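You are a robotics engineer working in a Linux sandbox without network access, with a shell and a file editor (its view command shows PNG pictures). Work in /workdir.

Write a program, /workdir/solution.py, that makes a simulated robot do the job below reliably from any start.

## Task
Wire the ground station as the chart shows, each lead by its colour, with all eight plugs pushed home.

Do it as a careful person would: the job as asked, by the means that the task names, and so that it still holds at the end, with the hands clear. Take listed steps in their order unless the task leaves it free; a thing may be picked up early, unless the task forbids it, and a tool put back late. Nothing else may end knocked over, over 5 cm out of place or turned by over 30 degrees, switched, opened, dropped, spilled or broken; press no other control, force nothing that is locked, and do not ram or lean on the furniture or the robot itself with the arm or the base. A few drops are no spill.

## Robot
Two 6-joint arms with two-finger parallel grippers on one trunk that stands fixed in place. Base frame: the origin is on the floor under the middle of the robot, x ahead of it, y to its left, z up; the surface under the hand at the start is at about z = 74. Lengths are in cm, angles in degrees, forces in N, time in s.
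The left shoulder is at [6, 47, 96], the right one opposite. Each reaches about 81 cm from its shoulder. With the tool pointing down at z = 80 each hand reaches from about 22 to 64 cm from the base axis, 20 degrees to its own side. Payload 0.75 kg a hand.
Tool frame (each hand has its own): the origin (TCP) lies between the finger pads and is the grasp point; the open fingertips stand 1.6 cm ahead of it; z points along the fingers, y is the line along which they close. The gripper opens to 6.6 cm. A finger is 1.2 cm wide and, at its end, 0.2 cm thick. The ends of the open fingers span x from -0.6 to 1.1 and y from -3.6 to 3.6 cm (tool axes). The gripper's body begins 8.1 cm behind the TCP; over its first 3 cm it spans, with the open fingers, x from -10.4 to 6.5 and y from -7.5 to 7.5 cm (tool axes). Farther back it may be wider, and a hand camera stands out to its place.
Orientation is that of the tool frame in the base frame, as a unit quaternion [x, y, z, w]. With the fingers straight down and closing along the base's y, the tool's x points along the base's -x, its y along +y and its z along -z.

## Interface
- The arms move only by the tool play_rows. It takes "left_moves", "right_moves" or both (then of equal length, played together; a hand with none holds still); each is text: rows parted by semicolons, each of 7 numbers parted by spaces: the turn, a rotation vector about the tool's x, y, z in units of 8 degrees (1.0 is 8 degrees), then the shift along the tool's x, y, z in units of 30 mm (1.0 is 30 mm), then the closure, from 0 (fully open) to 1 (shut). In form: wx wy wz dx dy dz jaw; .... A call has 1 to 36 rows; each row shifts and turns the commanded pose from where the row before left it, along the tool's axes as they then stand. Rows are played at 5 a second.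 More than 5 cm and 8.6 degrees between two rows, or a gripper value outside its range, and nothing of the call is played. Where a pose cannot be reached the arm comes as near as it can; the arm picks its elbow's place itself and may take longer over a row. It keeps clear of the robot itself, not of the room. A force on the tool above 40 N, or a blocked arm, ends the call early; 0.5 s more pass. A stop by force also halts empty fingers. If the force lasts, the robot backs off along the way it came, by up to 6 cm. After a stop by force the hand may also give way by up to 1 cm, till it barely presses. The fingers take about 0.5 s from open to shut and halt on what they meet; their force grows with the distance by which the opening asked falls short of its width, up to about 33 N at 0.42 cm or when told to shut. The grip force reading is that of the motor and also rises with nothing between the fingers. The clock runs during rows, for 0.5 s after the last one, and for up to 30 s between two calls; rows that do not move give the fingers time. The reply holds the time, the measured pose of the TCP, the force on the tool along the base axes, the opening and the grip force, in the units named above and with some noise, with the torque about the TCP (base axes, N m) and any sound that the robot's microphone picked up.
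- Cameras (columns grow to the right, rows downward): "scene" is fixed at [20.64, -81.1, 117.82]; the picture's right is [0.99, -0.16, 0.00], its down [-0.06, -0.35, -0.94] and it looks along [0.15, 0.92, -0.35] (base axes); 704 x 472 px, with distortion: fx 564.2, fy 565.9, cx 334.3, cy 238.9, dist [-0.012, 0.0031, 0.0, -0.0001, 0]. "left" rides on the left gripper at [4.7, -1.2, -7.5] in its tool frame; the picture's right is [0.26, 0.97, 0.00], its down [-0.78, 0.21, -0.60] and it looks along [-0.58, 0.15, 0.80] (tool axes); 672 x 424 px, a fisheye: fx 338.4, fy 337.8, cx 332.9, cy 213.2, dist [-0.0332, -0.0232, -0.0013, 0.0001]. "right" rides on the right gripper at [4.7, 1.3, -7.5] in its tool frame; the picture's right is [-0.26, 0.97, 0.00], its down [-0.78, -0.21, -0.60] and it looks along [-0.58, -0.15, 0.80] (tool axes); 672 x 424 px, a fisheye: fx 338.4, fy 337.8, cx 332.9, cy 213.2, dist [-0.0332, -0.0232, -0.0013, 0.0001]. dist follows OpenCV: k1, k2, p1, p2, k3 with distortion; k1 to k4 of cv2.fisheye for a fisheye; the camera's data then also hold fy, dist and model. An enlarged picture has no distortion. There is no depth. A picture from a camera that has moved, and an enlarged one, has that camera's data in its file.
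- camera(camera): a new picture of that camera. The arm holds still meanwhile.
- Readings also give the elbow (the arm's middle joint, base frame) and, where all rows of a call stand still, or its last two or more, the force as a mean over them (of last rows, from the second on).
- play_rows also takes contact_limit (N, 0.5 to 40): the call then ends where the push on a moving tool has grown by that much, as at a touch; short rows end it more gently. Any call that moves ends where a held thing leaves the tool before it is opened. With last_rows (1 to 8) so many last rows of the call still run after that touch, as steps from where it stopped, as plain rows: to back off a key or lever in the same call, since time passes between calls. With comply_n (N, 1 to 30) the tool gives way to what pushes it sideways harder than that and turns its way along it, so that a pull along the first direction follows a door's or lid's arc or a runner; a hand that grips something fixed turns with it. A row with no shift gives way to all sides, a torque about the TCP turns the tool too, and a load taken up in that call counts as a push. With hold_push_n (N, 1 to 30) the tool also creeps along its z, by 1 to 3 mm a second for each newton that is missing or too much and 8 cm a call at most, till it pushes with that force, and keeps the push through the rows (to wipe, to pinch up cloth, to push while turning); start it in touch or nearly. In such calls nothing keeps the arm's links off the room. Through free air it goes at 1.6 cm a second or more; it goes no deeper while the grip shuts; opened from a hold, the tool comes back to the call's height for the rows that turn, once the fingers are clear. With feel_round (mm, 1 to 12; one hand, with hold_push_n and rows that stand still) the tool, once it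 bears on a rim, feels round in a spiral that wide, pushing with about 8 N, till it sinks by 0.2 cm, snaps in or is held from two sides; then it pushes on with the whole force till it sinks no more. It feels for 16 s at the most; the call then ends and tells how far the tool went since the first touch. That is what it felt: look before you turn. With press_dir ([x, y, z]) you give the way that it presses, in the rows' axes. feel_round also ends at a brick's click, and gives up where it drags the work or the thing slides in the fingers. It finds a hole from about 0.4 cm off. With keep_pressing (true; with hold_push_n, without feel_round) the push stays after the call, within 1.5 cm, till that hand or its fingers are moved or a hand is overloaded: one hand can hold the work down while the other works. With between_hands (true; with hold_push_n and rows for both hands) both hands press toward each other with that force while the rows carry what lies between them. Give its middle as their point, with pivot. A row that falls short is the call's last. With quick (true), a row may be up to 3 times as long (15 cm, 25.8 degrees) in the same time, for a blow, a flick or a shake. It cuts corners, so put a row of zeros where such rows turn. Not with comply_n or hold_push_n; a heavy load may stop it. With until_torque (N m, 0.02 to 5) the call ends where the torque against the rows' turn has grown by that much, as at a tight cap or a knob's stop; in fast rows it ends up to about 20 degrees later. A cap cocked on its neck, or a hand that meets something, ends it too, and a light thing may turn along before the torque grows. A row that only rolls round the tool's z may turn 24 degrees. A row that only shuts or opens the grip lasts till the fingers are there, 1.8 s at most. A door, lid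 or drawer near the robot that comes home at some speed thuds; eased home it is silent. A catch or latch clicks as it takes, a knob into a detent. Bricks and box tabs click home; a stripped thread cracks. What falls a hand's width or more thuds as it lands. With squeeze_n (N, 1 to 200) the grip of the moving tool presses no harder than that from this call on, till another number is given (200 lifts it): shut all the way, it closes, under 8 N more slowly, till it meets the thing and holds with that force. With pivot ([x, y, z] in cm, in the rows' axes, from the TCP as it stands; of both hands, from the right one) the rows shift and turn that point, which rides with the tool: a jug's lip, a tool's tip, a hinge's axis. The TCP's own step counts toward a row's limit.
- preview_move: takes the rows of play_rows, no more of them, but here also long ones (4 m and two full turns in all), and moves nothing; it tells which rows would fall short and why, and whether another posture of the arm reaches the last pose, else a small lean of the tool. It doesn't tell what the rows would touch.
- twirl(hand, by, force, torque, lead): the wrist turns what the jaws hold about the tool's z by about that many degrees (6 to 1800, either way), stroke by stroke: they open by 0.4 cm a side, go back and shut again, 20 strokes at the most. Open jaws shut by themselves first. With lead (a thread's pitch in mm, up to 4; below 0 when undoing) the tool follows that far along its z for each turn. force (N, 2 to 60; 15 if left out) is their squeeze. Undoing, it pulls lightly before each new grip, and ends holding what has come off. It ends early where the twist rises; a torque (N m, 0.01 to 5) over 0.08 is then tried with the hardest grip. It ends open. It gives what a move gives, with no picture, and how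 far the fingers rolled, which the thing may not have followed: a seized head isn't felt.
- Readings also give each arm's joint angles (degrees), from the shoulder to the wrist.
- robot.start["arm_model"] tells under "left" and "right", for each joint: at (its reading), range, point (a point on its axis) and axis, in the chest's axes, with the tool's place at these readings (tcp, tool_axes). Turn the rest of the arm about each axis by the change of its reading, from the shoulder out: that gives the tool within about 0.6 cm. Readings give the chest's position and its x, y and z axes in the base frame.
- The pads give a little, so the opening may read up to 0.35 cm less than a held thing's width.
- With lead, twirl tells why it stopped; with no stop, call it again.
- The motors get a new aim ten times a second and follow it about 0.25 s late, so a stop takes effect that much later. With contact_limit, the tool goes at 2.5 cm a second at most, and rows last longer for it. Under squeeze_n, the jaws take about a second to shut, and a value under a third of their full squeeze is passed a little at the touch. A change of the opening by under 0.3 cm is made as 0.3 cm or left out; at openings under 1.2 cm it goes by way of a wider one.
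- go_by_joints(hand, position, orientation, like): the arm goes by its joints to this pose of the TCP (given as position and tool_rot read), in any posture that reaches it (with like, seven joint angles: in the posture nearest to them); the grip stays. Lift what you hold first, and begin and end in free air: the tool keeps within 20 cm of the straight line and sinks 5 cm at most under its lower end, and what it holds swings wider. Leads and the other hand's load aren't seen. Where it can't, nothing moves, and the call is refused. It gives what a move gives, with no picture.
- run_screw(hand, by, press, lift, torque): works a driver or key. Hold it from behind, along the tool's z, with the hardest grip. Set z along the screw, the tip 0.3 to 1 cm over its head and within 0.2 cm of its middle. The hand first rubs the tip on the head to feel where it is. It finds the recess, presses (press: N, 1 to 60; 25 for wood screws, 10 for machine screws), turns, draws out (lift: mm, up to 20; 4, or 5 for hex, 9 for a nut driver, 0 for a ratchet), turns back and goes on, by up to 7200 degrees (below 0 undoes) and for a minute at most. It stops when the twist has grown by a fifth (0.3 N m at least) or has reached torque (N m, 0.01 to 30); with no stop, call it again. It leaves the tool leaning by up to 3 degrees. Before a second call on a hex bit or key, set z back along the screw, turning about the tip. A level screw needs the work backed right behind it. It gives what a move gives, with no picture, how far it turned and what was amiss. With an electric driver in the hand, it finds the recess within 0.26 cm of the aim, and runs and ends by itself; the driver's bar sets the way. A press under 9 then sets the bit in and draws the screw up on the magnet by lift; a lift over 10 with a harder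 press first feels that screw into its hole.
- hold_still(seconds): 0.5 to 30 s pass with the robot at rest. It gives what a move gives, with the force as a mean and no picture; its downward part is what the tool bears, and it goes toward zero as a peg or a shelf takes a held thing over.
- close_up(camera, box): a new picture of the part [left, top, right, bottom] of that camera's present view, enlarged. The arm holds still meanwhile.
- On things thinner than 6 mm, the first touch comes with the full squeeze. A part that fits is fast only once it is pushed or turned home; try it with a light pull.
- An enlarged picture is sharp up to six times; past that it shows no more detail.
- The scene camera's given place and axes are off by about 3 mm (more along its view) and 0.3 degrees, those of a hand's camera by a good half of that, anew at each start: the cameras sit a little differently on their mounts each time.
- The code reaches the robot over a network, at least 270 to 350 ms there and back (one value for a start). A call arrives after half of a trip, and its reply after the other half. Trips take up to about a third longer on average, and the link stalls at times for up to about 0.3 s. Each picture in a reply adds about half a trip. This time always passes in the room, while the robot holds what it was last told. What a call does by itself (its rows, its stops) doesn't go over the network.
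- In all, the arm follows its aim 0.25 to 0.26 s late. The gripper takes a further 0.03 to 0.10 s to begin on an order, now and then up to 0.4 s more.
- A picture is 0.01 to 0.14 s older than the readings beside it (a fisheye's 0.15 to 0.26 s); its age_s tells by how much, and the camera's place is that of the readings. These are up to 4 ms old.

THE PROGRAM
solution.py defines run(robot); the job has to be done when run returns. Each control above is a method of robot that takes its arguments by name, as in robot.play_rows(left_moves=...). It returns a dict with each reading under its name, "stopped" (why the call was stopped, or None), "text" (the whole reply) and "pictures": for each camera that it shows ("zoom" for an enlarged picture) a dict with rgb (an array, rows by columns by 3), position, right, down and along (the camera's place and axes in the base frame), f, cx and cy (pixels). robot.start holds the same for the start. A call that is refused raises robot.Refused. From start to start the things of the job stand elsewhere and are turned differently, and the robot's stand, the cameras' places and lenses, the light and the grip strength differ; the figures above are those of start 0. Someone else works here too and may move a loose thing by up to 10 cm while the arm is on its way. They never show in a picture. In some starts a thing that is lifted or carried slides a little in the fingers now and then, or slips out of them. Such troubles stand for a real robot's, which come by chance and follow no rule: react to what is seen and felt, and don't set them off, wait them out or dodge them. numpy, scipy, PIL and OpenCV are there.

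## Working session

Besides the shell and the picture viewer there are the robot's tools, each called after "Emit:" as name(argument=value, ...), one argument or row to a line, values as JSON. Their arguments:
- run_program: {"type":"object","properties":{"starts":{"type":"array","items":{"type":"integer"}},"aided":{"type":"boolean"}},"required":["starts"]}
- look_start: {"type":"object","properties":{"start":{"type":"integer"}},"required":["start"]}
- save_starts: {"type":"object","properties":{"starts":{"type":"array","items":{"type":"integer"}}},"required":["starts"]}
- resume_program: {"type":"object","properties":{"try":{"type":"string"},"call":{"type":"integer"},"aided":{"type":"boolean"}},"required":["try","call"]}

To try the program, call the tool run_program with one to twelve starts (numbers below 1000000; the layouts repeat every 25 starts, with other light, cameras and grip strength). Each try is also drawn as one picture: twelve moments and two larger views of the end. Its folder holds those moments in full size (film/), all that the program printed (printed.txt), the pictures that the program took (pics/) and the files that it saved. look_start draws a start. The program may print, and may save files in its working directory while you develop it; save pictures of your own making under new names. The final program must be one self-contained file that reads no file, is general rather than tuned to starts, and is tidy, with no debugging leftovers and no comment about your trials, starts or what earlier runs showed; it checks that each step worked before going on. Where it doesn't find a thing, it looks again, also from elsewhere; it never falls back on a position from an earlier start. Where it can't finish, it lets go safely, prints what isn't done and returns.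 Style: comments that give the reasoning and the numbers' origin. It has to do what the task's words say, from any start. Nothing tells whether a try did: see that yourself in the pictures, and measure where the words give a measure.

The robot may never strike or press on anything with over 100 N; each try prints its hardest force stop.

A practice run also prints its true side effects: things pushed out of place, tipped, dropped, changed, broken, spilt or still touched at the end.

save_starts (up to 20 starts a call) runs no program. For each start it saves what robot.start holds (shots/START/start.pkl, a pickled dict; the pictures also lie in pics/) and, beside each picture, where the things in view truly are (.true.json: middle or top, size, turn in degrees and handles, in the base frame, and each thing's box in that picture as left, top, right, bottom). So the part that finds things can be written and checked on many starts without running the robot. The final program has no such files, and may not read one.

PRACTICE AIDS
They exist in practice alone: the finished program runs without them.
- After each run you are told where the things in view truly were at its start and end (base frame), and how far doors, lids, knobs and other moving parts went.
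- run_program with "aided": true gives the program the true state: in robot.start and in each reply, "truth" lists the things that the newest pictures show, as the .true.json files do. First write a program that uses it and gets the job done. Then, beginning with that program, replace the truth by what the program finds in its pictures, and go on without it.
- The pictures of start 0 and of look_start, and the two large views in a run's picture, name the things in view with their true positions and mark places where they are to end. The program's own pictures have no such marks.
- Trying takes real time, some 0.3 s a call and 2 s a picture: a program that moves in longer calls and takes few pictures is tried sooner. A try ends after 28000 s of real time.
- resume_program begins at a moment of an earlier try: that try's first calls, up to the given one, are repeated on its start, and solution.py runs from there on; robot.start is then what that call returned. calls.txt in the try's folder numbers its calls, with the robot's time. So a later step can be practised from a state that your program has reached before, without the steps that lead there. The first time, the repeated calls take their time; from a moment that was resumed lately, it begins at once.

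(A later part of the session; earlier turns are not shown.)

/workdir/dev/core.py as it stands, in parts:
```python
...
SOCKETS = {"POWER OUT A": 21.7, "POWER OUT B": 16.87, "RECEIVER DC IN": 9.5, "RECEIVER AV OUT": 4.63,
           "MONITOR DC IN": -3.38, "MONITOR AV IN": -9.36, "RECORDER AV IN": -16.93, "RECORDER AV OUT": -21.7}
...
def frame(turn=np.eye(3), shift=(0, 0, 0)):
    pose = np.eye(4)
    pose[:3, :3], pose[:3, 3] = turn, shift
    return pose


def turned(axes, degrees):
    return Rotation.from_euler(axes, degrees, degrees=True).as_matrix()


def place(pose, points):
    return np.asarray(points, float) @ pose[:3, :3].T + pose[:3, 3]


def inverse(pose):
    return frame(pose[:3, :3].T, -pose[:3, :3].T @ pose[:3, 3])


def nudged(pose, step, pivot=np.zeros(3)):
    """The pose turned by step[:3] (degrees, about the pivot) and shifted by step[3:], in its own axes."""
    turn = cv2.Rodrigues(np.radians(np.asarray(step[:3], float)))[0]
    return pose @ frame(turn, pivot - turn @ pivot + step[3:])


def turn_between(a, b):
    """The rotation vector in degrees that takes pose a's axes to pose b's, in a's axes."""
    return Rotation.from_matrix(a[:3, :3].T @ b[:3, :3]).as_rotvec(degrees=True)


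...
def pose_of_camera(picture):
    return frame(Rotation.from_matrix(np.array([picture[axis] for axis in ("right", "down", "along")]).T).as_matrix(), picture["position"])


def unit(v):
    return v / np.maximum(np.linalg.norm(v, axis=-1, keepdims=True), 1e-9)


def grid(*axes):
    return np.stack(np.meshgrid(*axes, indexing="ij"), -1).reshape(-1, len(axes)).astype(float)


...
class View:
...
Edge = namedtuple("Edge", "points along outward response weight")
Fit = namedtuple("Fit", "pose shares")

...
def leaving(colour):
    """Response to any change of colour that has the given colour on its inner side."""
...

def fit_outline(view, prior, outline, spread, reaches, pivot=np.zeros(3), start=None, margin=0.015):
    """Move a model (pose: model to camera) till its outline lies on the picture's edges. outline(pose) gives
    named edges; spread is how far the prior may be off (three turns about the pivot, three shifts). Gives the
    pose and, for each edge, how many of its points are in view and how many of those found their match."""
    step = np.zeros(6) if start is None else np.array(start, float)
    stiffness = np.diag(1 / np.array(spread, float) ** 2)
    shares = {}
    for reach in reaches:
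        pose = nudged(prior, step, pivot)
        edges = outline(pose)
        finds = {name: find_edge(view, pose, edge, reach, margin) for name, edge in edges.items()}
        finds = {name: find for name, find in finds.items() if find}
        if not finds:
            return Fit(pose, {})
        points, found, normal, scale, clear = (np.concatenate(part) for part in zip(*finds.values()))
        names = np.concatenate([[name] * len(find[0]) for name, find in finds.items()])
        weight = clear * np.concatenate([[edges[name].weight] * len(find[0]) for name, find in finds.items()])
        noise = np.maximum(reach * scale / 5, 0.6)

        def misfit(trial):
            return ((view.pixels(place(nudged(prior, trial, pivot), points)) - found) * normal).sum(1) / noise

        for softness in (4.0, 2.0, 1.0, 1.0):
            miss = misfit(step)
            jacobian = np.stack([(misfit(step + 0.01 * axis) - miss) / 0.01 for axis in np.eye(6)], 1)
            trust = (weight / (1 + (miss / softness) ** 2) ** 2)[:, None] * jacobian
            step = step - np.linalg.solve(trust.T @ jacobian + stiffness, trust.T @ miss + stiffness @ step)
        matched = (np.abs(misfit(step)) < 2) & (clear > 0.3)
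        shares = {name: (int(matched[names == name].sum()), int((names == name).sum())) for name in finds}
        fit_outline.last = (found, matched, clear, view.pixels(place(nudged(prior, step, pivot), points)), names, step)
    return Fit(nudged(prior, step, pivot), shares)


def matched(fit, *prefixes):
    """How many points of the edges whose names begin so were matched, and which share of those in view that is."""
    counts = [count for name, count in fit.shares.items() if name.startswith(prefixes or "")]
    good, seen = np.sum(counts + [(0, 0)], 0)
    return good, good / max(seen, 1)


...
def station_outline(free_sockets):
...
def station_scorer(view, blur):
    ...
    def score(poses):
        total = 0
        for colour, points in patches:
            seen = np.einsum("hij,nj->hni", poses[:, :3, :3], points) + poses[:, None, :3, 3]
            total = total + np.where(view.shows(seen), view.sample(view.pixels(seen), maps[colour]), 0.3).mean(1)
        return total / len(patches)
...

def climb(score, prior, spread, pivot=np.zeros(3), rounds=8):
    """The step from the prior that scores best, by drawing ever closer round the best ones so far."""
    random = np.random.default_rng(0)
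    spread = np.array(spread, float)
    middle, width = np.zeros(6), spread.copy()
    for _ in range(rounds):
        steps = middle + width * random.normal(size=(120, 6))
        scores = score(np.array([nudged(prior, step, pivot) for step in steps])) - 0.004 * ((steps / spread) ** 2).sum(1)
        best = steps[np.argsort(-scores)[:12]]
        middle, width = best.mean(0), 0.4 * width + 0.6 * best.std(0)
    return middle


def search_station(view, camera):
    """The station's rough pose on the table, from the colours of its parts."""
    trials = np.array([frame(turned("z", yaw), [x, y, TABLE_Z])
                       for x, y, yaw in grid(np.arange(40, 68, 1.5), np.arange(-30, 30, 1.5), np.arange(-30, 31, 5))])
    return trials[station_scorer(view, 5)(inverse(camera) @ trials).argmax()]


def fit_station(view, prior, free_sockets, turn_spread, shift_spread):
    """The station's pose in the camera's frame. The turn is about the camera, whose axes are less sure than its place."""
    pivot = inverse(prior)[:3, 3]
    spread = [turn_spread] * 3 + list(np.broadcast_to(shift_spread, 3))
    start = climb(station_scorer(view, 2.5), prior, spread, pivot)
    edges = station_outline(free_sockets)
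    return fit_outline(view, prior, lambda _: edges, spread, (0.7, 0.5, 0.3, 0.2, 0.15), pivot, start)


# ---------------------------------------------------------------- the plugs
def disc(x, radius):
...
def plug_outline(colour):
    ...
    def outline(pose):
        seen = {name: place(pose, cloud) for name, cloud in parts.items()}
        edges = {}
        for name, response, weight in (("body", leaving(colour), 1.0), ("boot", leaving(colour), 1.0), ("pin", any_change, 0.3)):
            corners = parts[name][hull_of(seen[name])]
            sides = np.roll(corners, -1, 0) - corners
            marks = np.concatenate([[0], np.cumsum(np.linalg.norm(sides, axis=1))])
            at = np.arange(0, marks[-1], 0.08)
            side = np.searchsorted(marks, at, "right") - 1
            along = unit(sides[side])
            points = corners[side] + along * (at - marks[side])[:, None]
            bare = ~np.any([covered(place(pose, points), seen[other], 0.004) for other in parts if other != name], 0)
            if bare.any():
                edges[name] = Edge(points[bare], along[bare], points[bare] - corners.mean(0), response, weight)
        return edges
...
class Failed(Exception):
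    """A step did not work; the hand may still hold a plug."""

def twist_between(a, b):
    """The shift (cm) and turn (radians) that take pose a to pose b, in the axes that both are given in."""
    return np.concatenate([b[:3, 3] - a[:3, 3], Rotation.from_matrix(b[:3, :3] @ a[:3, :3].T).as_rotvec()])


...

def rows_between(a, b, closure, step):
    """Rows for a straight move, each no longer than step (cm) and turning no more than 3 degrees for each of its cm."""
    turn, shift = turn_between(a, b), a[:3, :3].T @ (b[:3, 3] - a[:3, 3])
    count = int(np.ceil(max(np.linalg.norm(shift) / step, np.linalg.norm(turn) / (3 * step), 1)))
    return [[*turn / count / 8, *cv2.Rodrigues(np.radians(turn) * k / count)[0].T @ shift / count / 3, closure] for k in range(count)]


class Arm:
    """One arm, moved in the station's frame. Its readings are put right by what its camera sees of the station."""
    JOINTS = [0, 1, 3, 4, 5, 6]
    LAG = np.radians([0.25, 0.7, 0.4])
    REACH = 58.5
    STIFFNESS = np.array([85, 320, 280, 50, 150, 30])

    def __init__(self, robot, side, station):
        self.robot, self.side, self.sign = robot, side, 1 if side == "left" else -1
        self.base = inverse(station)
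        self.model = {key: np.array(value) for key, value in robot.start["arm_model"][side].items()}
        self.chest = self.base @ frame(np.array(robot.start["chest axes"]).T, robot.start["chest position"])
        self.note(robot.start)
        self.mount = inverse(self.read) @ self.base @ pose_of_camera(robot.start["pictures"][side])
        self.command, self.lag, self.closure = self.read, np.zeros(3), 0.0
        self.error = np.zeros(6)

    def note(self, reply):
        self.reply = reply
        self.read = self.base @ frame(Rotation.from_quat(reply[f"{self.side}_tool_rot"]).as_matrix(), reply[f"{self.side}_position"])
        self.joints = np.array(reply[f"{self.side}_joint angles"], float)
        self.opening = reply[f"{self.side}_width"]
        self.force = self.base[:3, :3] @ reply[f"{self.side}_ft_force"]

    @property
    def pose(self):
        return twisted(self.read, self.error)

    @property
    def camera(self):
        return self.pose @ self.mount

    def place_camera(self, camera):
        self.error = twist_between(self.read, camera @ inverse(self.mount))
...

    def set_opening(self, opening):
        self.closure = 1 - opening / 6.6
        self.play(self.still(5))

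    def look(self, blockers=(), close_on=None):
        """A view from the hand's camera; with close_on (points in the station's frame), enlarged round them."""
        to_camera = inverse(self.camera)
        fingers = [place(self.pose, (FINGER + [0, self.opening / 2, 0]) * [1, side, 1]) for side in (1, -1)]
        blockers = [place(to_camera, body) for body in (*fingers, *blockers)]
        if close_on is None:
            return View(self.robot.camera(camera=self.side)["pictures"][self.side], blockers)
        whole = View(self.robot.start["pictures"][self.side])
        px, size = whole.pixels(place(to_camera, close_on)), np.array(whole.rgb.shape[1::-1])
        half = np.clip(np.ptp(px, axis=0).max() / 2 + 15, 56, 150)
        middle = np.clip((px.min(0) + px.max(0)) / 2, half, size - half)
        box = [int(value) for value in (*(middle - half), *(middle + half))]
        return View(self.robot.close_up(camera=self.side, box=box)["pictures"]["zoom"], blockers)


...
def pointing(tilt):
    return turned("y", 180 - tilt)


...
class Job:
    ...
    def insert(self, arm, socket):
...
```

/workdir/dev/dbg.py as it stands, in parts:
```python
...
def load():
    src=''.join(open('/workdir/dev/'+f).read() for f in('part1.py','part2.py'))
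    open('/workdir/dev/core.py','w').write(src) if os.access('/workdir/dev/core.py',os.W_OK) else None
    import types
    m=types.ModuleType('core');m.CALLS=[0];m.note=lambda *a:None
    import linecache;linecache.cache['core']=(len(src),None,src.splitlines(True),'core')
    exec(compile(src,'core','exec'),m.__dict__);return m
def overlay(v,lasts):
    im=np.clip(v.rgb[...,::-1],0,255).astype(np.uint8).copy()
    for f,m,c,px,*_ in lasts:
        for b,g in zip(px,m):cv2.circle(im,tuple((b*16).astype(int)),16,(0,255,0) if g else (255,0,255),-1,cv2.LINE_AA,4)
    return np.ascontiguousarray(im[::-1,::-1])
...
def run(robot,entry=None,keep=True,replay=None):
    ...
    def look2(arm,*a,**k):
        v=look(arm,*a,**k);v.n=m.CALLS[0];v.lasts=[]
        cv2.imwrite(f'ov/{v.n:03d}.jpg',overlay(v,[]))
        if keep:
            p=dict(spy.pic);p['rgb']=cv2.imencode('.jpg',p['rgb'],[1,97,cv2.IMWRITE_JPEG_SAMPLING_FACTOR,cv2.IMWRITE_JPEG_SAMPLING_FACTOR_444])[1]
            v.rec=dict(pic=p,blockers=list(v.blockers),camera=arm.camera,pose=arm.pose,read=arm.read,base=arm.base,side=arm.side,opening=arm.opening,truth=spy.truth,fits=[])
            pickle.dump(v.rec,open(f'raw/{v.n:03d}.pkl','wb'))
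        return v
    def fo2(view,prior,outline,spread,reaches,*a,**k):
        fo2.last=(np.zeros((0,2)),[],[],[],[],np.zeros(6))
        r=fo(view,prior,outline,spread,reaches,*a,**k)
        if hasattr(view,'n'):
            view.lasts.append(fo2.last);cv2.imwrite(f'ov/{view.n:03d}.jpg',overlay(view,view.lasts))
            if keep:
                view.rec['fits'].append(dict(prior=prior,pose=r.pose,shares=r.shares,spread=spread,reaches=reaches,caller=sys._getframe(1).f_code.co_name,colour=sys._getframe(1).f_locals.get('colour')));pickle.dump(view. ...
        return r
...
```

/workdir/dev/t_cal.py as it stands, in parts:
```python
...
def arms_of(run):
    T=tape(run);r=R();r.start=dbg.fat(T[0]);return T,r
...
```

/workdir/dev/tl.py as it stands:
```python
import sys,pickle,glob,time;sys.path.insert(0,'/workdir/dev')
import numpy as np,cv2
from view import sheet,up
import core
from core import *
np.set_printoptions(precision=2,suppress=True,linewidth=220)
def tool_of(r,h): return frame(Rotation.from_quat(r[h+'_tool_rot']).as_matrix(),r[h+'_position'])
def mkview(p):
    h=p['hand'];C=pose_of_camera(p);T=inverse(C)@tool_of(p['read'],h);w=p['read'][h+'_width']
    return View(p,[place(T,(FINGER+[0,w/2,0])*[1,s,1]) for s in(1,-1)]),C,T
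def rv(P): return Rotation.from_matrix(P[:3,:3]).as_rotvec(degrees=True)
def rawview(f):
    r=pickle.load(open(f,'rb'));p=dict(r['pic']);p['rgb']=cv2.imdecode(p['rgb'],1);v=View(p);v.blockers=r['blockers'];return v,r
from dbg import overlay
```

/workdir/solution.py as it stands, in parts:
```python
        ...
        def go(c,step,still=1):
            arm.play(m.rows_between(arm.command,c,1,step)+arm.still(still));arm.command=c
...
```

```bash
cd /workdir && cp dev/part1.py dev/part1_v2.py && cp dev/part2.py dev/part2_v2.py && python - <<'E'
s=open('dev/part1.py').read()
def rep(a,b,n=1):
    global s
    assert s.count(a)>=1,a
    s=s.replace(a,b)
rep('''def nudged(pose, step, pivot=np.zeros(3)):
    """The pose turned by step[:3] (degrees, about the pivot) and shifted by step[3:], in its own axes."""
    turn = cv2.Rodrigues(np.radians(np.asarray(step[:3], float)))[0]
    return pose @ frame(turn, pivot - turn @ pivot + step[3:])
''','''def rotation(degrees):
    return cv2.Rodrigues(np.radians(np.asarray(degrees, float)))[0]


def nudged(pose, twist, pivot=np.zeros(3)):
    """The pose moved by a twist (a shift, then a rotation vector) in its own axes; the turn is about the pivot."""
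    turn = rotation(twist[3:])
    return pose @ frame(turn, pivot - turn @ pivot + twist[:3])


def twisted(pose, twist):
    """The pose moved by a twist in the axes that it is given in."""
    return frame(rotation(twist[3:]) @ pose[:3, :3], pose[:3, 3] + twist[:3])


def twist_between(a, b):
    return np.concatenate([b[:3, 3] - a[:3, 3], Rotation.from_matrix(b[:3, :3] @ a[:3, :3].T).as_rotvec(degrees=True)])


def spread(*deviations):
    return np.diag(np.square(deviations, dtype=float))
''')
a=s.index('def twist_between(a, b):\n    """The shift');b=s.index('def rows_between')
s=s[:a]+s[b:]
rep('Fit = namedtuple("Fit", "pose shares")','Fit = namedtuple("Fit", "pose step doubt shares")')
rep('''def fit_outline(view, prior, outline, spread, reaches, pivot=np.zeros(3), start=None, margin=0.015):''','''def fit_outline(view, prior, outline, doubt, reaches, pivot=np.zeros(3), start=None, margin=0.015):''')
rep("spread is how far the prior may be off (three turns about the pivot, three shifts).","doubt is the covariance of the twist about the pivot by which the prior is off.")
rep('''    stiffness = np.diag(1 / np.array(spread, float) ** 2)
    shares = {}
''','''    stiffness = np.linalg.inv(doubt)
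''')
rep("            return Fit(pose, {})","            return Fit(prior, np.zeros(6), doubt, {})")
rep("[[edges[name].weight] * len(find[0]) for name, find in finds.items()]","[[4 * edges[name].weight / max(len(find[0]), 20)] * len(find[0]) for name, find in finds.items()]")
rep("    return Fit(nudged(prior, step, pivot), shares)","    return Fit(nudged(prior, step, pivot), step, np.linalg.inv(trust.T @ jacobian + stiffness), shares)")
rep('(("body", leaving(colour), 1.0), ("boot", leaving(colour), 1.0), ("pin", any_change, 0.3))','(("body", leaving(colour), 4.0), ("boot", leaving(colour), 1.0), ("pin", any_change, 0.5))')
a=s.index('def climb(');b=s.index('def search_station')
s=s[:a]+'''def climb(score, prior, doubt, pivot=np.zeros(3), rounds=8):
    """The twist from the prior that scores best, by drawing ever closer round the best ones so far."""
    random, root = np.random.default_rng(0), np.linalg.cholesky(doubt)
    middle, width = np.zeros(6), np.ones(6)
    for _ in range(rounds):
        draws = middle + width * random.normal(size=(120, 6))
        scores = score(np.array([nudged(prior, root @ draw, pivot) for draw in draws])) - 0.004 * (draws ** 2).sum(1)
        best = draws[np.argsort(-scores)[:12]]
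        middle, width = best.mean(0), 0.4 * width + 0.6 * best.std(0)
    return root @ middle


'''+s[b:]
a=s.index('def fit_station(');b=s.index('# ---------------------------------------------------------------- the plugs')
s=s[:a]+'''def fit_station(view, prior, doubt, pivot):
    """The station's pose in the camera's frame. A vague prior is first bettered by the colours of the parts."""
    edges = station_outline(SOCKETS)
    if np.trace(doubt) < 1.5:
        return fit_outline(view, prior, lambda _: edges, doubt, (0.4, 0.25, 0.15, 0.15), pivot)
    start = climb(station_scorer(view, 2.5), prior, doubt, pivot)
    return fit_outline(view, prior, lambda _: edges, doubt, (0.7, 0.5, 0.3, 0.2, 0.15), pivot, start)


'''+s[b:]
a=s.index('def rows_between');b=s.index('    def set_opening')
s=s[:a]+'''def rows_between(a, b, closure, step):
    """Rows for a straight move, each no longer than step (cm) and turning no more than 3 degrees for each of its cm."""
    turn, shift = turn_between(a, b), a[:3, :3].T @ (b[:3, 3] - a[:3, 3])
    count = int(np.ceil(max(np.linalg.norm(shift) / step, np.linalg.norm(turn) / (3 * step), 1)))
    return [[*turn / count / 8, *rotation(turn * k / count).T @ shift / count / 3, closure] for k in range(count)]


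def turning(axes, points, at):
    """As columns, the twist of the point at for a degree's turn about each axis through its point."""
    return np.hstack([np.radians(np.cross(axes, at - points)), axes]).T


class Arm:
    """One arm, moved in the station's frame. Its readings are put right by what its camera sees of the station."""
    JOINTS = [0, 1, 3, 4, 5, 6]
    LAG = np.array([0.25, 0.7, 0.4])
    STIFFNESS = np.radians([85, 320, 280, 50, 150, 30])
    FOREARM, HAND, REACH = 30.3, 20.0, 58.5
    FAULTS = spread(*[2] * 6, 0.6, 0.6, 0.3, 1, 1, 0.5, *[0.16] * 3, *[0.2] * 3)
    DRIFT = spread(*[0.05] * 6, *[0] * 6, *[0.015] * 3, *[0.04] * 3)

    def __init__(self, robot, side, station):
        self.robot, self.side, self.sign = robot, side, 1 if side == "left" else -1
        self.base = inverse(station)
        self.model = {key: np.array(value) for key, value in robot.start["arm_model"][side].items()}
        self.chest = self.base @ frame(np.array(robot.start["chest axes"]).T, robot.start["chest position"])
        self.shoulder = place(self.chest, self.model["point"][1])
        self.note(robot.start)
        self.mount = inverse(self.read) @ self.base @ pose_of_camera(robot.start["pictures"][side])
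        self.command, self.lag, self.closure = self.read, np.zeros(3), 0.0
        self.faults, self.doubt = np.zeros(18), self.FAULTS

    def note(self, reply):
        self.reply = reply
        self.read = self.base @ frame(Rotation.from_quat(reply[f"{self.side}_tool_rot"]).as_matrix(), reply[f"{self.side}_position"])
        self.joints = np.array(reply[f"{self.side}_joint angles"], float)
        self.opening = reply[f"{self.side}_width"]
        self.force = self.base[:3, :3] @ reply[f"{self.side}_ft_force"]

    def forward(self, joints):
        """The tool's pose as it would be read at these joint angles, and its twist for a degree of each joint."""
        chain, axes, points = self.chest, [], []
        for k in self.JOINTS:
            axis, point = self.model["axis"][k], self.model["point"][k]
            axes.append(chain[:3, :3] @ axis)
            points.append(place(chain, point))
            chain = nudged(chain, [0, 0, 0, *unit(axis) * (joints[k] - self.model["at"][k])], point)
        tool = chain @ frame(self.model["tool_axes"].T, self.model["tcp"])
        return tool, turning(np.array(axes), np.array(points), tool[:3, 3])

    def solve(self, aim, joints):
        """The joint angles next to the given ones that bring the reading nearest to aim."""
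        joints, weights = joints.copy(), np.array([1, 1, 1, 0.35, 0.35, 0.35])
        for _ in range(40):
            tool, twists = self.forward(joints)
            miss, twists = weights * twist_between(tool, aim), weights[:, None] * twists
            if np.linalg.norm(miss) < 0.05:
                break
            change = twists.T @ np.linalg.solve(twists @ twists.T + 2e-4 * np.eye(6), miss)
            joints[self.JOINTS] += change * min(1, 20 / np.abs(change).max())
            joints = np.clip(joints, *self.model["range"].T)
        return joints

    def effects(self, joints):
        """As columns, the tool's twist for a unit of each fault."""
        tool, twists = self.forward(joints)
        axes, tcp = tool[:3, :3], tool[:3, 3]
        return np.hstack([twists, np.eye(6, 3), turning(np.eye(3), np.zeros(3), tcp),
                          np.eye(6, 3) @ axes, turning(axes.T, (tool @ self.mount)[:3, 3], tcp)])

    @property
    def error(self):
        return self.effects(self.joints) @ self.faults

    @property
    def pose(self):
        return twisted(self.read, self.error)

    @property
    def camera(self):
        return self.pose @ self.mount

    @property
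    def pose_doubt(self):
        effects = self.effects(self.joints)
        return effects @ self.doubt @ effects.T

    def learn(self, fit):
        """Take in a fit of the station that was made with pose_doubt about the TCP: the station's step is minus the hand's."""
        gain = self.doubt @ self.effects(self.joints).T @ np.linalg.inv(self.pose_doubt)
        self.faults, self.doubt = self.faults - gain @ fit.step, self.doubt - gain @ (self.pose_doubt - fit.doubt) @ gain.T

    def swing(self, pose):
        """The hand's heading, counted within the one turn that its last joint covers."""
        middle = -45 * self.sign
        return (np.degrees(np.arctan2(-pose[0, 1], pose[1, 1])) - middle + 180) % 360 - 180 + middle

    def spare_reach(self, pose):
        return self.REACH - np.linalg.norm(place(pose, [0, 0, -self.HAND]) - self.shoulder)

    def wrist_bend(self, pose):
        """By how many degrees the hand points below the forearm. At none the wrist must whirl over."""
        to_wrist = place(pose, [0, 0, -self.HAND]) - self.shoulder
        distance = np.linalg.norm(to_wrist)
        slope = np.arccos(min(1, distance / 2 / self.FOREARM)) - np.arcsin(to_wrist[2] / distance)
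        below = np.array([*-np.sin(slope) * unit(to_wrist[:2]), -np.cos(slope)])
        return np.degrees(np.arcsin(below @ pose[:3, 2]))

    def play(self, rows):
        for first in range(0, len(rows), 36):
            text = ";".join(" ".join(f"{value:.5f}" for value in row) for row in rows[first:first + 36])
            self.note(self.robot.play_rows(**{f"{self.side}_moves": text}))
            if self.reply["stopped"]:
                self.command, self.lag = self.read, np.zeros(3)
                raise Failed(self.reply["stopped"])

    def still(self, count):
        return [[0, 0, 0, 0, 0, 0, self.closure]] * count

    def rows_to(self, command, step):
        rows, self.command = rows_between(self.command, command, self.closure, step), command
        return rows

    def move(self, *goals, step=2.0, opening=None, free=True):
        """Take the tool through the goals. Each big joint trails its command by its friction, so the command leads it
        by that much in the way it is to go."""
        if opening is not None:
            self.closure = 1 - opening / 6.6
        swing = self.swing(goals[0]) - self.swing(self.read)
        if abs(swing) > 120:
            # The shortest turn might be the wrong way round.
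            goals = (frame(turned("z", swing / 2) @ self.read[:3, :3], (self.read[:3, 3] + goals[0][:3, 3]) / 2), *goals)
        rows, at, joints = [], self.read, self.joints
        for goal in goals:
            before, joints = joints, self.solve(twisted(goal, -self.error), joints)
            aim = twisted(goal, -self.effects(joints) @ self.faults)
            twists = self.forward(joints)[1]
            travel = np.linalg.lstsq(twists, twist_between(at, aim), rcond=None)[0][:3]
            self.lag = np.where(np.abs(travel) > 0.08, self.LAG * np.sign(travel), self.lag)
            rows += self.rows_to(twisted(at, self.forward(before)[1][:, :3] @ self.lag), 2.0)
            rows += self.rows_to(twisted(aim, twists[:, :3] @ self.lag), step)
            at = aim
        self.play(rows + self.still(1))
        if free:
            # The command can't be read back; where a joint has just run freely, it is known to lie one lag ahead.
            twists = self.forward(self.joints)[1]
            reckoned = np.linalg.lstsq(twists, twist_between(self.read, self.command), rcond=None)[0][:3]
            self.lag = np.where(np.abs(travel) > 0.25, self.lag, np.clip(reckoned, -self.LAG, self.LAG))
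            self.command = twisted(self.read, twists[:, :3] @ self.lag)

    def creep(self, twist):
        """A small step on, the way the joints already run: they then follow it one to one."""
        self.play(self.rows_to(twisted(self.command, twist), 0.25) + self.still(1))
        self.command = twisted(self.read, self.forward(self.joints)[1][:, :3] @ self.lag)

    def press(self, goal, force):
        """Command the pose from which the soft joints, giving way to this force along x, come to rest at the goal."""
        twists = self.forward(self.joints)[1]
        give = np.degrees(twists[0]) / 100 * force / self.STIFFNESS + [*self.lag, 0, 0, 0]
        self.play(self.rows_to(twisted(twisted(goal, -self.error), twists @ give), 0.5) + self.still(2))

'''+s[b:]
rep('''        to_camera = inverse(self.camera)
''','''        self.doubt = self.doubt + self.DRIFT
        to_camera = inverse(self.camera)
''')
open('dev/part1.py','w').write(s)
s=open('dev/dbg.py').read()
s=s.replace("spread=spread,reaches","doubt=spread,step=r.step,reaches").replace("side=arm.side,","side=arm.side,joints=arm.joints,mount=arm.mount,")
open('dev/dbg.py','w').write(s)
E
cat dev/part1.py dev/part2.py > dev/core.py
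cat > dev/t_hand.py <<'E'
"""in-hand fits against the pose seen just before closing"""
from t_cal import *
import core
def cases(runs):
  for run in runs:
    T,r=arms_of(run);held=None;last=None
    for f in sorted(glob.glob(f'runs/{run}/raw/*.pkl')):
        rec=pickle.load(open(f,'rb'))
        if not rec['fits'] or rec['fits'][0]['caller']!='fit_plug':continue
        ft=rec['fits'][0];mount=inverse(rec['pose'])@rec['camera']
        if rec['opening']>2:last=(f,rec);k=0;continue
        k+=1
        if k<=3:yield run,f,rec,ft['colour'],last,mount,k
if __name__=='__main__':
  for run,f,rec,colour,last,mount,k in cases(sys.argv[1:]):
    if k==1:
        v,_=rawview(last[0]);b=fit_outline(v,last[1]['fits'][0]['pose'],plug_outline(colour),spread(.3,.3,.3,2,2,2),(0.1,0.05,0.04),margin=None)
        held=mount@b.pose;grip=pointing(25 if abs(np.degrees(np.arcsin(held[2,0]))-25)<5 else 35).T
        pitch=turn_between(frame(grip),held)[1];prior=frame(grip@turned('y',pitch),held[:3,3]*[1,0,1])
    v,_=rawview(f);a=fit_outline(v,inverse(mount)@prior,plug_outline(colour),spread(.3,.3,.3,2,3,2),(0.3,0.15,0.08,0.05,0.04),margin=None)
    print(run[4:],f[-7:-4],rec['side'][0],colour[:3],k,a.step,np.sqrt(np.diag(a.doubt)),[v for v in a.shares.values()])
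E
python dev/t_hand.py 013_start0 013_start9
```

```text
start0 016 l red 1 [ 0.01 -0.06 -0.01 -0.39 -0.07 -0.32] [0.04 0.01 0.03 0.71 0.74 0.21] [(76, 105), (17, 17), (0, 8)]
start0 022 l red 2 [ 0.01 -0.06 -0.   -0.37 -0.22 -0.29] [0.03 0.01 0.03 0.73 0.64 0.2 ] [(74, 105), (17, 17), (2, 8)]
start0 026 l red 3 [ 0.01 -0.06  0.   -0.65 -0.21 -0.31] [0.04 0.01 0.03 0.74 0.76 0.21] [(75, 105), (17, 17), (0, 8)]
start0 058 l red 1 [ 0.   -0.06 -0.03 -0.35 -0.28 -0.6 ] [0.03 0.01 0.03 0.73 0.76 0.22] [(72, 105), (17, 17), (0, 8)]
start0 064 l red 2 [ 0.01 -0.06 -0.03 -0.25 -0.44 -0.46] [0.04 0.01 0.03 0.8  0.83 0.22] [(65, 105), (18, 18), (0, 8)]
start0 068 l red 3 [-0.   -0.06 -0.02 -0.69 -0.41 -0.48] [0.04 0.01 0.03 0.75 0.8  0.22] [(75, 105), (17, 17), (0, 8)]
start0 097 r whi 1 [-0.01  0.25  0.08  1.17 -0.51  0.85] [0.03 0.01 0.02 0.61 0.51 0.18] [(66, 107), (16, 16), (7, 12)]
start0 103 r whi 2 [ 0.    0.24  0.06  0.86 -0.67  0.68] [0.03 0.01 0.03 0.62 0.57 0.2 ] [(74, 107), (16, 16), (7, 12)]
start0 107 r whi 3 [ 0.    0.24  0.06  0.69 -0.81  0.56] [0.03 0.01 0.03 0.64 0.8  0.22] [(77, 107), (15, 16), (5, 12)]
start0 140 r yel 1 [-0.    0.24 -0.   -0.17  0.43 -0.26] [0.03 0.01 0.03 0.69 0.57 0.17] [(81, 109), (15, 15), (10, 13)]
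start0 146 r yel 2 [ 0.01  0.23 -0.   -0.15  0.3  -0.28] [0.03 0.01 0.03 0.65 0.76 0.19] [(82, 109), (15, 15), (6, 13)]
start0 150 r yel 3 [-0.02  0.24  0.02 -0.31  0.57 -0.36] [0.03 0.01 0.03 0.59 0.55 0.15] [(80, 109), (15, 15), (9, 14)]
start0 205 r yel 1 [ 0.03  0.24  0.02 -0.69 -1.04 -0.12] [0.03 0.01 0.02 0.62 0.55 0.16] [(80, 109), (17, 17), (8, 14)]
start0 211 r yel 2 [ 0.04  0.24  0.02 -0.83 -1.24 -0.25] [0.03 0.01 0.03 0.67 0.77 0.19] [(81, 108), (17, 17), (9, 14)]
start0 215 r yel 3 [ 0.04  0.23  0.01 -1.02 -1.21 -0.37] [0.03 0.01 0.03 0.65 0.69 0.16] [(78, 107), (17, 17), (8, 14)]
start0 247 r whi 1 [ 0.32  0.2   0.2   0.05  0.09 -0.97] [0.07 0.02 0.07 1.26 1.2  0.38] [(44, 110), (10, 12), (0, 6)]
start0 253 r whi 2 [ 0.34  0.18  0.17 -0.06  0.28 -1.27] [0.06 0.01 0.05 1.1  0.64 0.23] [(42, 110), (10, 12), (2, 7)]
start0 257 r whi 3 [ 0.34  0.19  0.2  -0.59 -0.08 -1.29] [0.05 0.01 0.05 1.07 0.8  0.26] [(54, 110), (12, 12), (2, 6)]
start0 373 r whi 1 [-0.04  0.25 -0.   -0.48 -2.03 -0.07] [0.04 0.01 0.02 0.66 0.57 0.23] [(85, 110), (10, 10), (2, 4)]
start0 379 r whi 2 [-0.05  0.25 -0.   -0.46 -2.07 -0.1 ] [0.04 0.01 0.02 0.67 0.63 0.23] [(85, 110), (10, 10), (2, 4)]
start0 383 r whi 3 [-0.04  0.25 -0.   -0.34 -2.01 -0.17] [0.04 0.01 0.02 0.65 0.56 0.22] [(85, 110), (10, 10), (4, 4)]
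start0 462 r whi 1 [-0.18  0.25 -0.11 -0.51  0.34  1.71] [0.04 0.01 0.02 0.65 0.51 0.23] [(78, 109), (10, 11), (3, 4)]
start0 468 r whi 2 [-0.17  0.25 -0.11 -0.21  0.33  1.38] [0.04 0.01 0.02 0.64 0.52 0.23] [(78, 109), (9, 10), (4, 4)]
start0 472 r whi 3 [-0.19  0.25 -0.11 -0.18  0.23  1.24] [0.03 0.01 0.02 0.63 0.53 0.22] [(83, 109), (9, 10), (4, 4)]
start0 502 l bla 1 [-0.08 -0.06  0.06  1.45 -0.61  0.06] [0.04 0.01 0.04 0.74 0.98 0.26] [(44, 104), (19, 19), (0, 13)]
start0 508 l bla 2 [-0.06 -0.05  0.03  0.64 -0.43 -0.05] [0.04 0.01 0.04 0.92 1.04 0.27] [(35, 104), (19, 19), (0, 13)]
start0 512 l bla 3 [-0.1  -0.07  0.06 -0.34  0.56 -0.1 ] [0.05 0.01 0.05 0.97 1.07 0.3 ] [(37, 105), (19, 19), (1, 10)]
start9 017 r whi 1 [-0.07  0.    0.05  0.11 -1.5  -1.  ] [0.03 0.01 0.03 0.61 0.55 0.16] [(63, 108), (15, 15), (9, 14)]
start9 023 r whi 2 [-0.07  0.    0.04 -0.2  -1.85 -0.75] [0.03 0.01 0.02 0.58 0.52 0.18] [(79, 108), (17, 17), (9, 14)]
start9 027 r whi 3 [-0.07 -0.    0.04 -0.26 -1.92 -0.65] [0.03 0.01 0.03 0.59 0.6  0.19] [(79, 108), (17, 17), (12, 14)]
start9 062 r yel 1 [-0.09  0.   -0.05 -0.57 -6.35  0.08] [0.03 0.01 0.03 0.61 0.64 0.19] [(77, 109), (19, 19), (12, 23)]
start9 068 r yel 2 [-0.09 -0.01 -0.07 -0.74 -6.44  0.05] [0.02 0.01 0.02 0.57 0.57 0.17] [(81, 109), (19, 19), (12, 22)]
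start9 072 r yel 3 [-0.1  -0.01 -0.06 -0.81 -6.44  0.02] [0.03 0.01 0.03 0.6  0.69 0.2 ] [(79, 109), (19, 19), (13, 22)]
start9 108 l bla 1 [-0.04  0.01  0.01 -0.51 -0.55 -1.03] [0.04 0.01 0.04 0.75 1.07 0.3 ] [(50, 105), (17, 17), (1, 13)]
start9 114 l bla 2 [-0.04  0.01  0.02 -0.6  -0.04 -0.69] [0.04 0.01 0.04 0.91 1.03 0.29] [(48, 105), (16, 17), (3, 10)]
start9 118 l bla 3 [-0.04  0.01  0.02 -0.75 -0.25 -0.68] [0.05 0.01 0.05 1.01 1.24 0.33] [(52, 105), (17, 17), (1, 10)]
start9 152 l red 1 [-0.    0.   -0.01 -0.39 -0.17 -0.05] [0.03 0.01 0.03 0.66 0.75 0.21] [(81, 105), (18, 18), (0, 9)]
start9 158 l red 2 [ 0.   -0.   -0.02 -0.49 -0.24 -0.08] [0.03 0.01 0.03 0.66 0.77 0.22] [(74, 105), (18, 18), (0, 9)]
start9 162 l red 3 [-0.    0.   -0.01 -0.5  -0.31 -0.06] [0.03 0.01 0.03 0.76 0.82 0.23] [(77, 105), (18, 18), (0, 9)]
start9 192 r whi 1 [-0.02 -0.01  0.05  0.28  0.2   1.52] [0.03 0.01 0.03 0.6  0.55 0.18] [(73, 107), (17, 17), (14, 15)]
start9 198 r whi 2 [-0.03 -0.    0.06  0.33  0.29  1.24] [0.03 0.01 0.03 0.62 0.65 0.2 ] [(72, 108), (15, 17), (11, 15)]
start9 202 r whi 3 [-0.03 -0.    0.05  0.32  0.24  1.12] [0.03 0.01 0.03 0.61 0.56 0.19] [(74, 108), (16, 17), (11, 15)]
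start9 229 r whi 1 [-0.    0.01  0.04 -0.41 -1.16 -0.59] [0.04 0.01 0.01 0.67 0.42 0.29] [(90, 114), (1, 1)]
start9 235 r whi 2 [-0.01  0.01  0.04 -0.4  -1.08 -0.52] [0.04 0.01 0.01 0.66 0.42 0.28] [(84, 114), (1, 1)]
start9 239 r whi 3 [-0.02  0.01  0.05 -0.44 -1.17 -0.48] [0.04 0.01 0.01 0.66 0.42 0.28] [(87, 114), (1, 1)]
```

```bash
cd /workdir && cat > /tmp/a.py <<'E'
import sys;sys.path.insert(0,'/workdir/dev')
from t_hand import *
ims=[]
for run,f,rec,colour,last,mount,k in cases(['013_start0']):
    if f[-7:-4] not in('247','257'):continue
    if k==1:
        v,_=rawview(last[0]);b=fit_outline(v,last[1]['fits'][0]['pose'],plug_outline(colour),spread(.3,.3,.3,2,2,2),(0.1,0.05,0.04),margin=None)
        held=mount@b.pose;grip=pointing(25).T
        pitch=turn_between(frame(grip),held)[1];prior=frame(grip@turned('y',pitch),held[:3,3]*[1,0,1])
    v,_=rawview(f);res=[]
    for x,z,p in grid([-0.4,0,0.4],[-0.3,0,0.3],[-6,0,6]):
        a=fit_outline(v,inverse(mount)@prior,plug_outline(colour),spread(.4,.3,.4,1.5,6,1.5),(0.3,0.2,0.15,0.1,0.08,0.05,0.04),start=[x,0.25,z,0,p,0],margin=None)
        res.append((matched(a)[0],a.step,fit_outline.last))
    res.sort(key=lambda r:-r[0])
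    for r_ in res[::4]:print(r_[:2])
    ims.append(overlay(v,[res[0][2]]))
cv2.imwrite('pics/a.png',np.hstack(ims))
E
rm -f pics/a.png; time python /tmp/a.py
```

```text
(np.int64(90), array([ 0.18,  0.25,  0.4 , -1.47, -1.75, -0.12]))
(np.int64(90), array([ 0.18,  0.25,  0.4 , -1.47, -1.75, -0.12]))
(np.int64(90), array([ 0.18,  0.25,  0.4 , -1.47, -1.75, -0.12]))
(np.int64(90), array([ 0.18,  0.25,  0.4 , -1.47, -1.75, -0.12]))
(np.int64(68), array([ 0.23,  0.24,  0.34, -0.75, -1.48, -0.22]))
(np.int64(56), array([ 0.32,  0.2 ,  0.2 ,  0.05, -0.03, -0.92]))
(np.int64(54), array([ 0.32,  0.2 ,  0.2 ,  0.06,  0.01, -0.92]))
(np.int64(99), array([ 0.18,  0.25,  0.39, -1.39, -1.41, -0.49]))
(np.int64(97), array([ 0.18,  0.25,  0.4 , -1.36, -1.43, -0.48]))
(np.int64(97), array([ 0.18,  0.25,  0.4 , -1.36, -1.43, -0.48]))
(np.int64(97), array([ 0.18,  0.25,  0.4 , -1.36, -1.43, -0.48]))
(np.int64(97), array([ 0.18,  0.25,  0.39, -1.36, -1.44, -0.48]))
(np.int64(97), array([ 0.18,  0.25,  0.4 , -1.36, -1.44, -0.48]))
(np.int64(69), array([ 0.34,  0.19,  0.2 , -0.18,  0.01, -1.25]))
real	0m1.472s
user	0m1.617s
sys	0m0.060s
```

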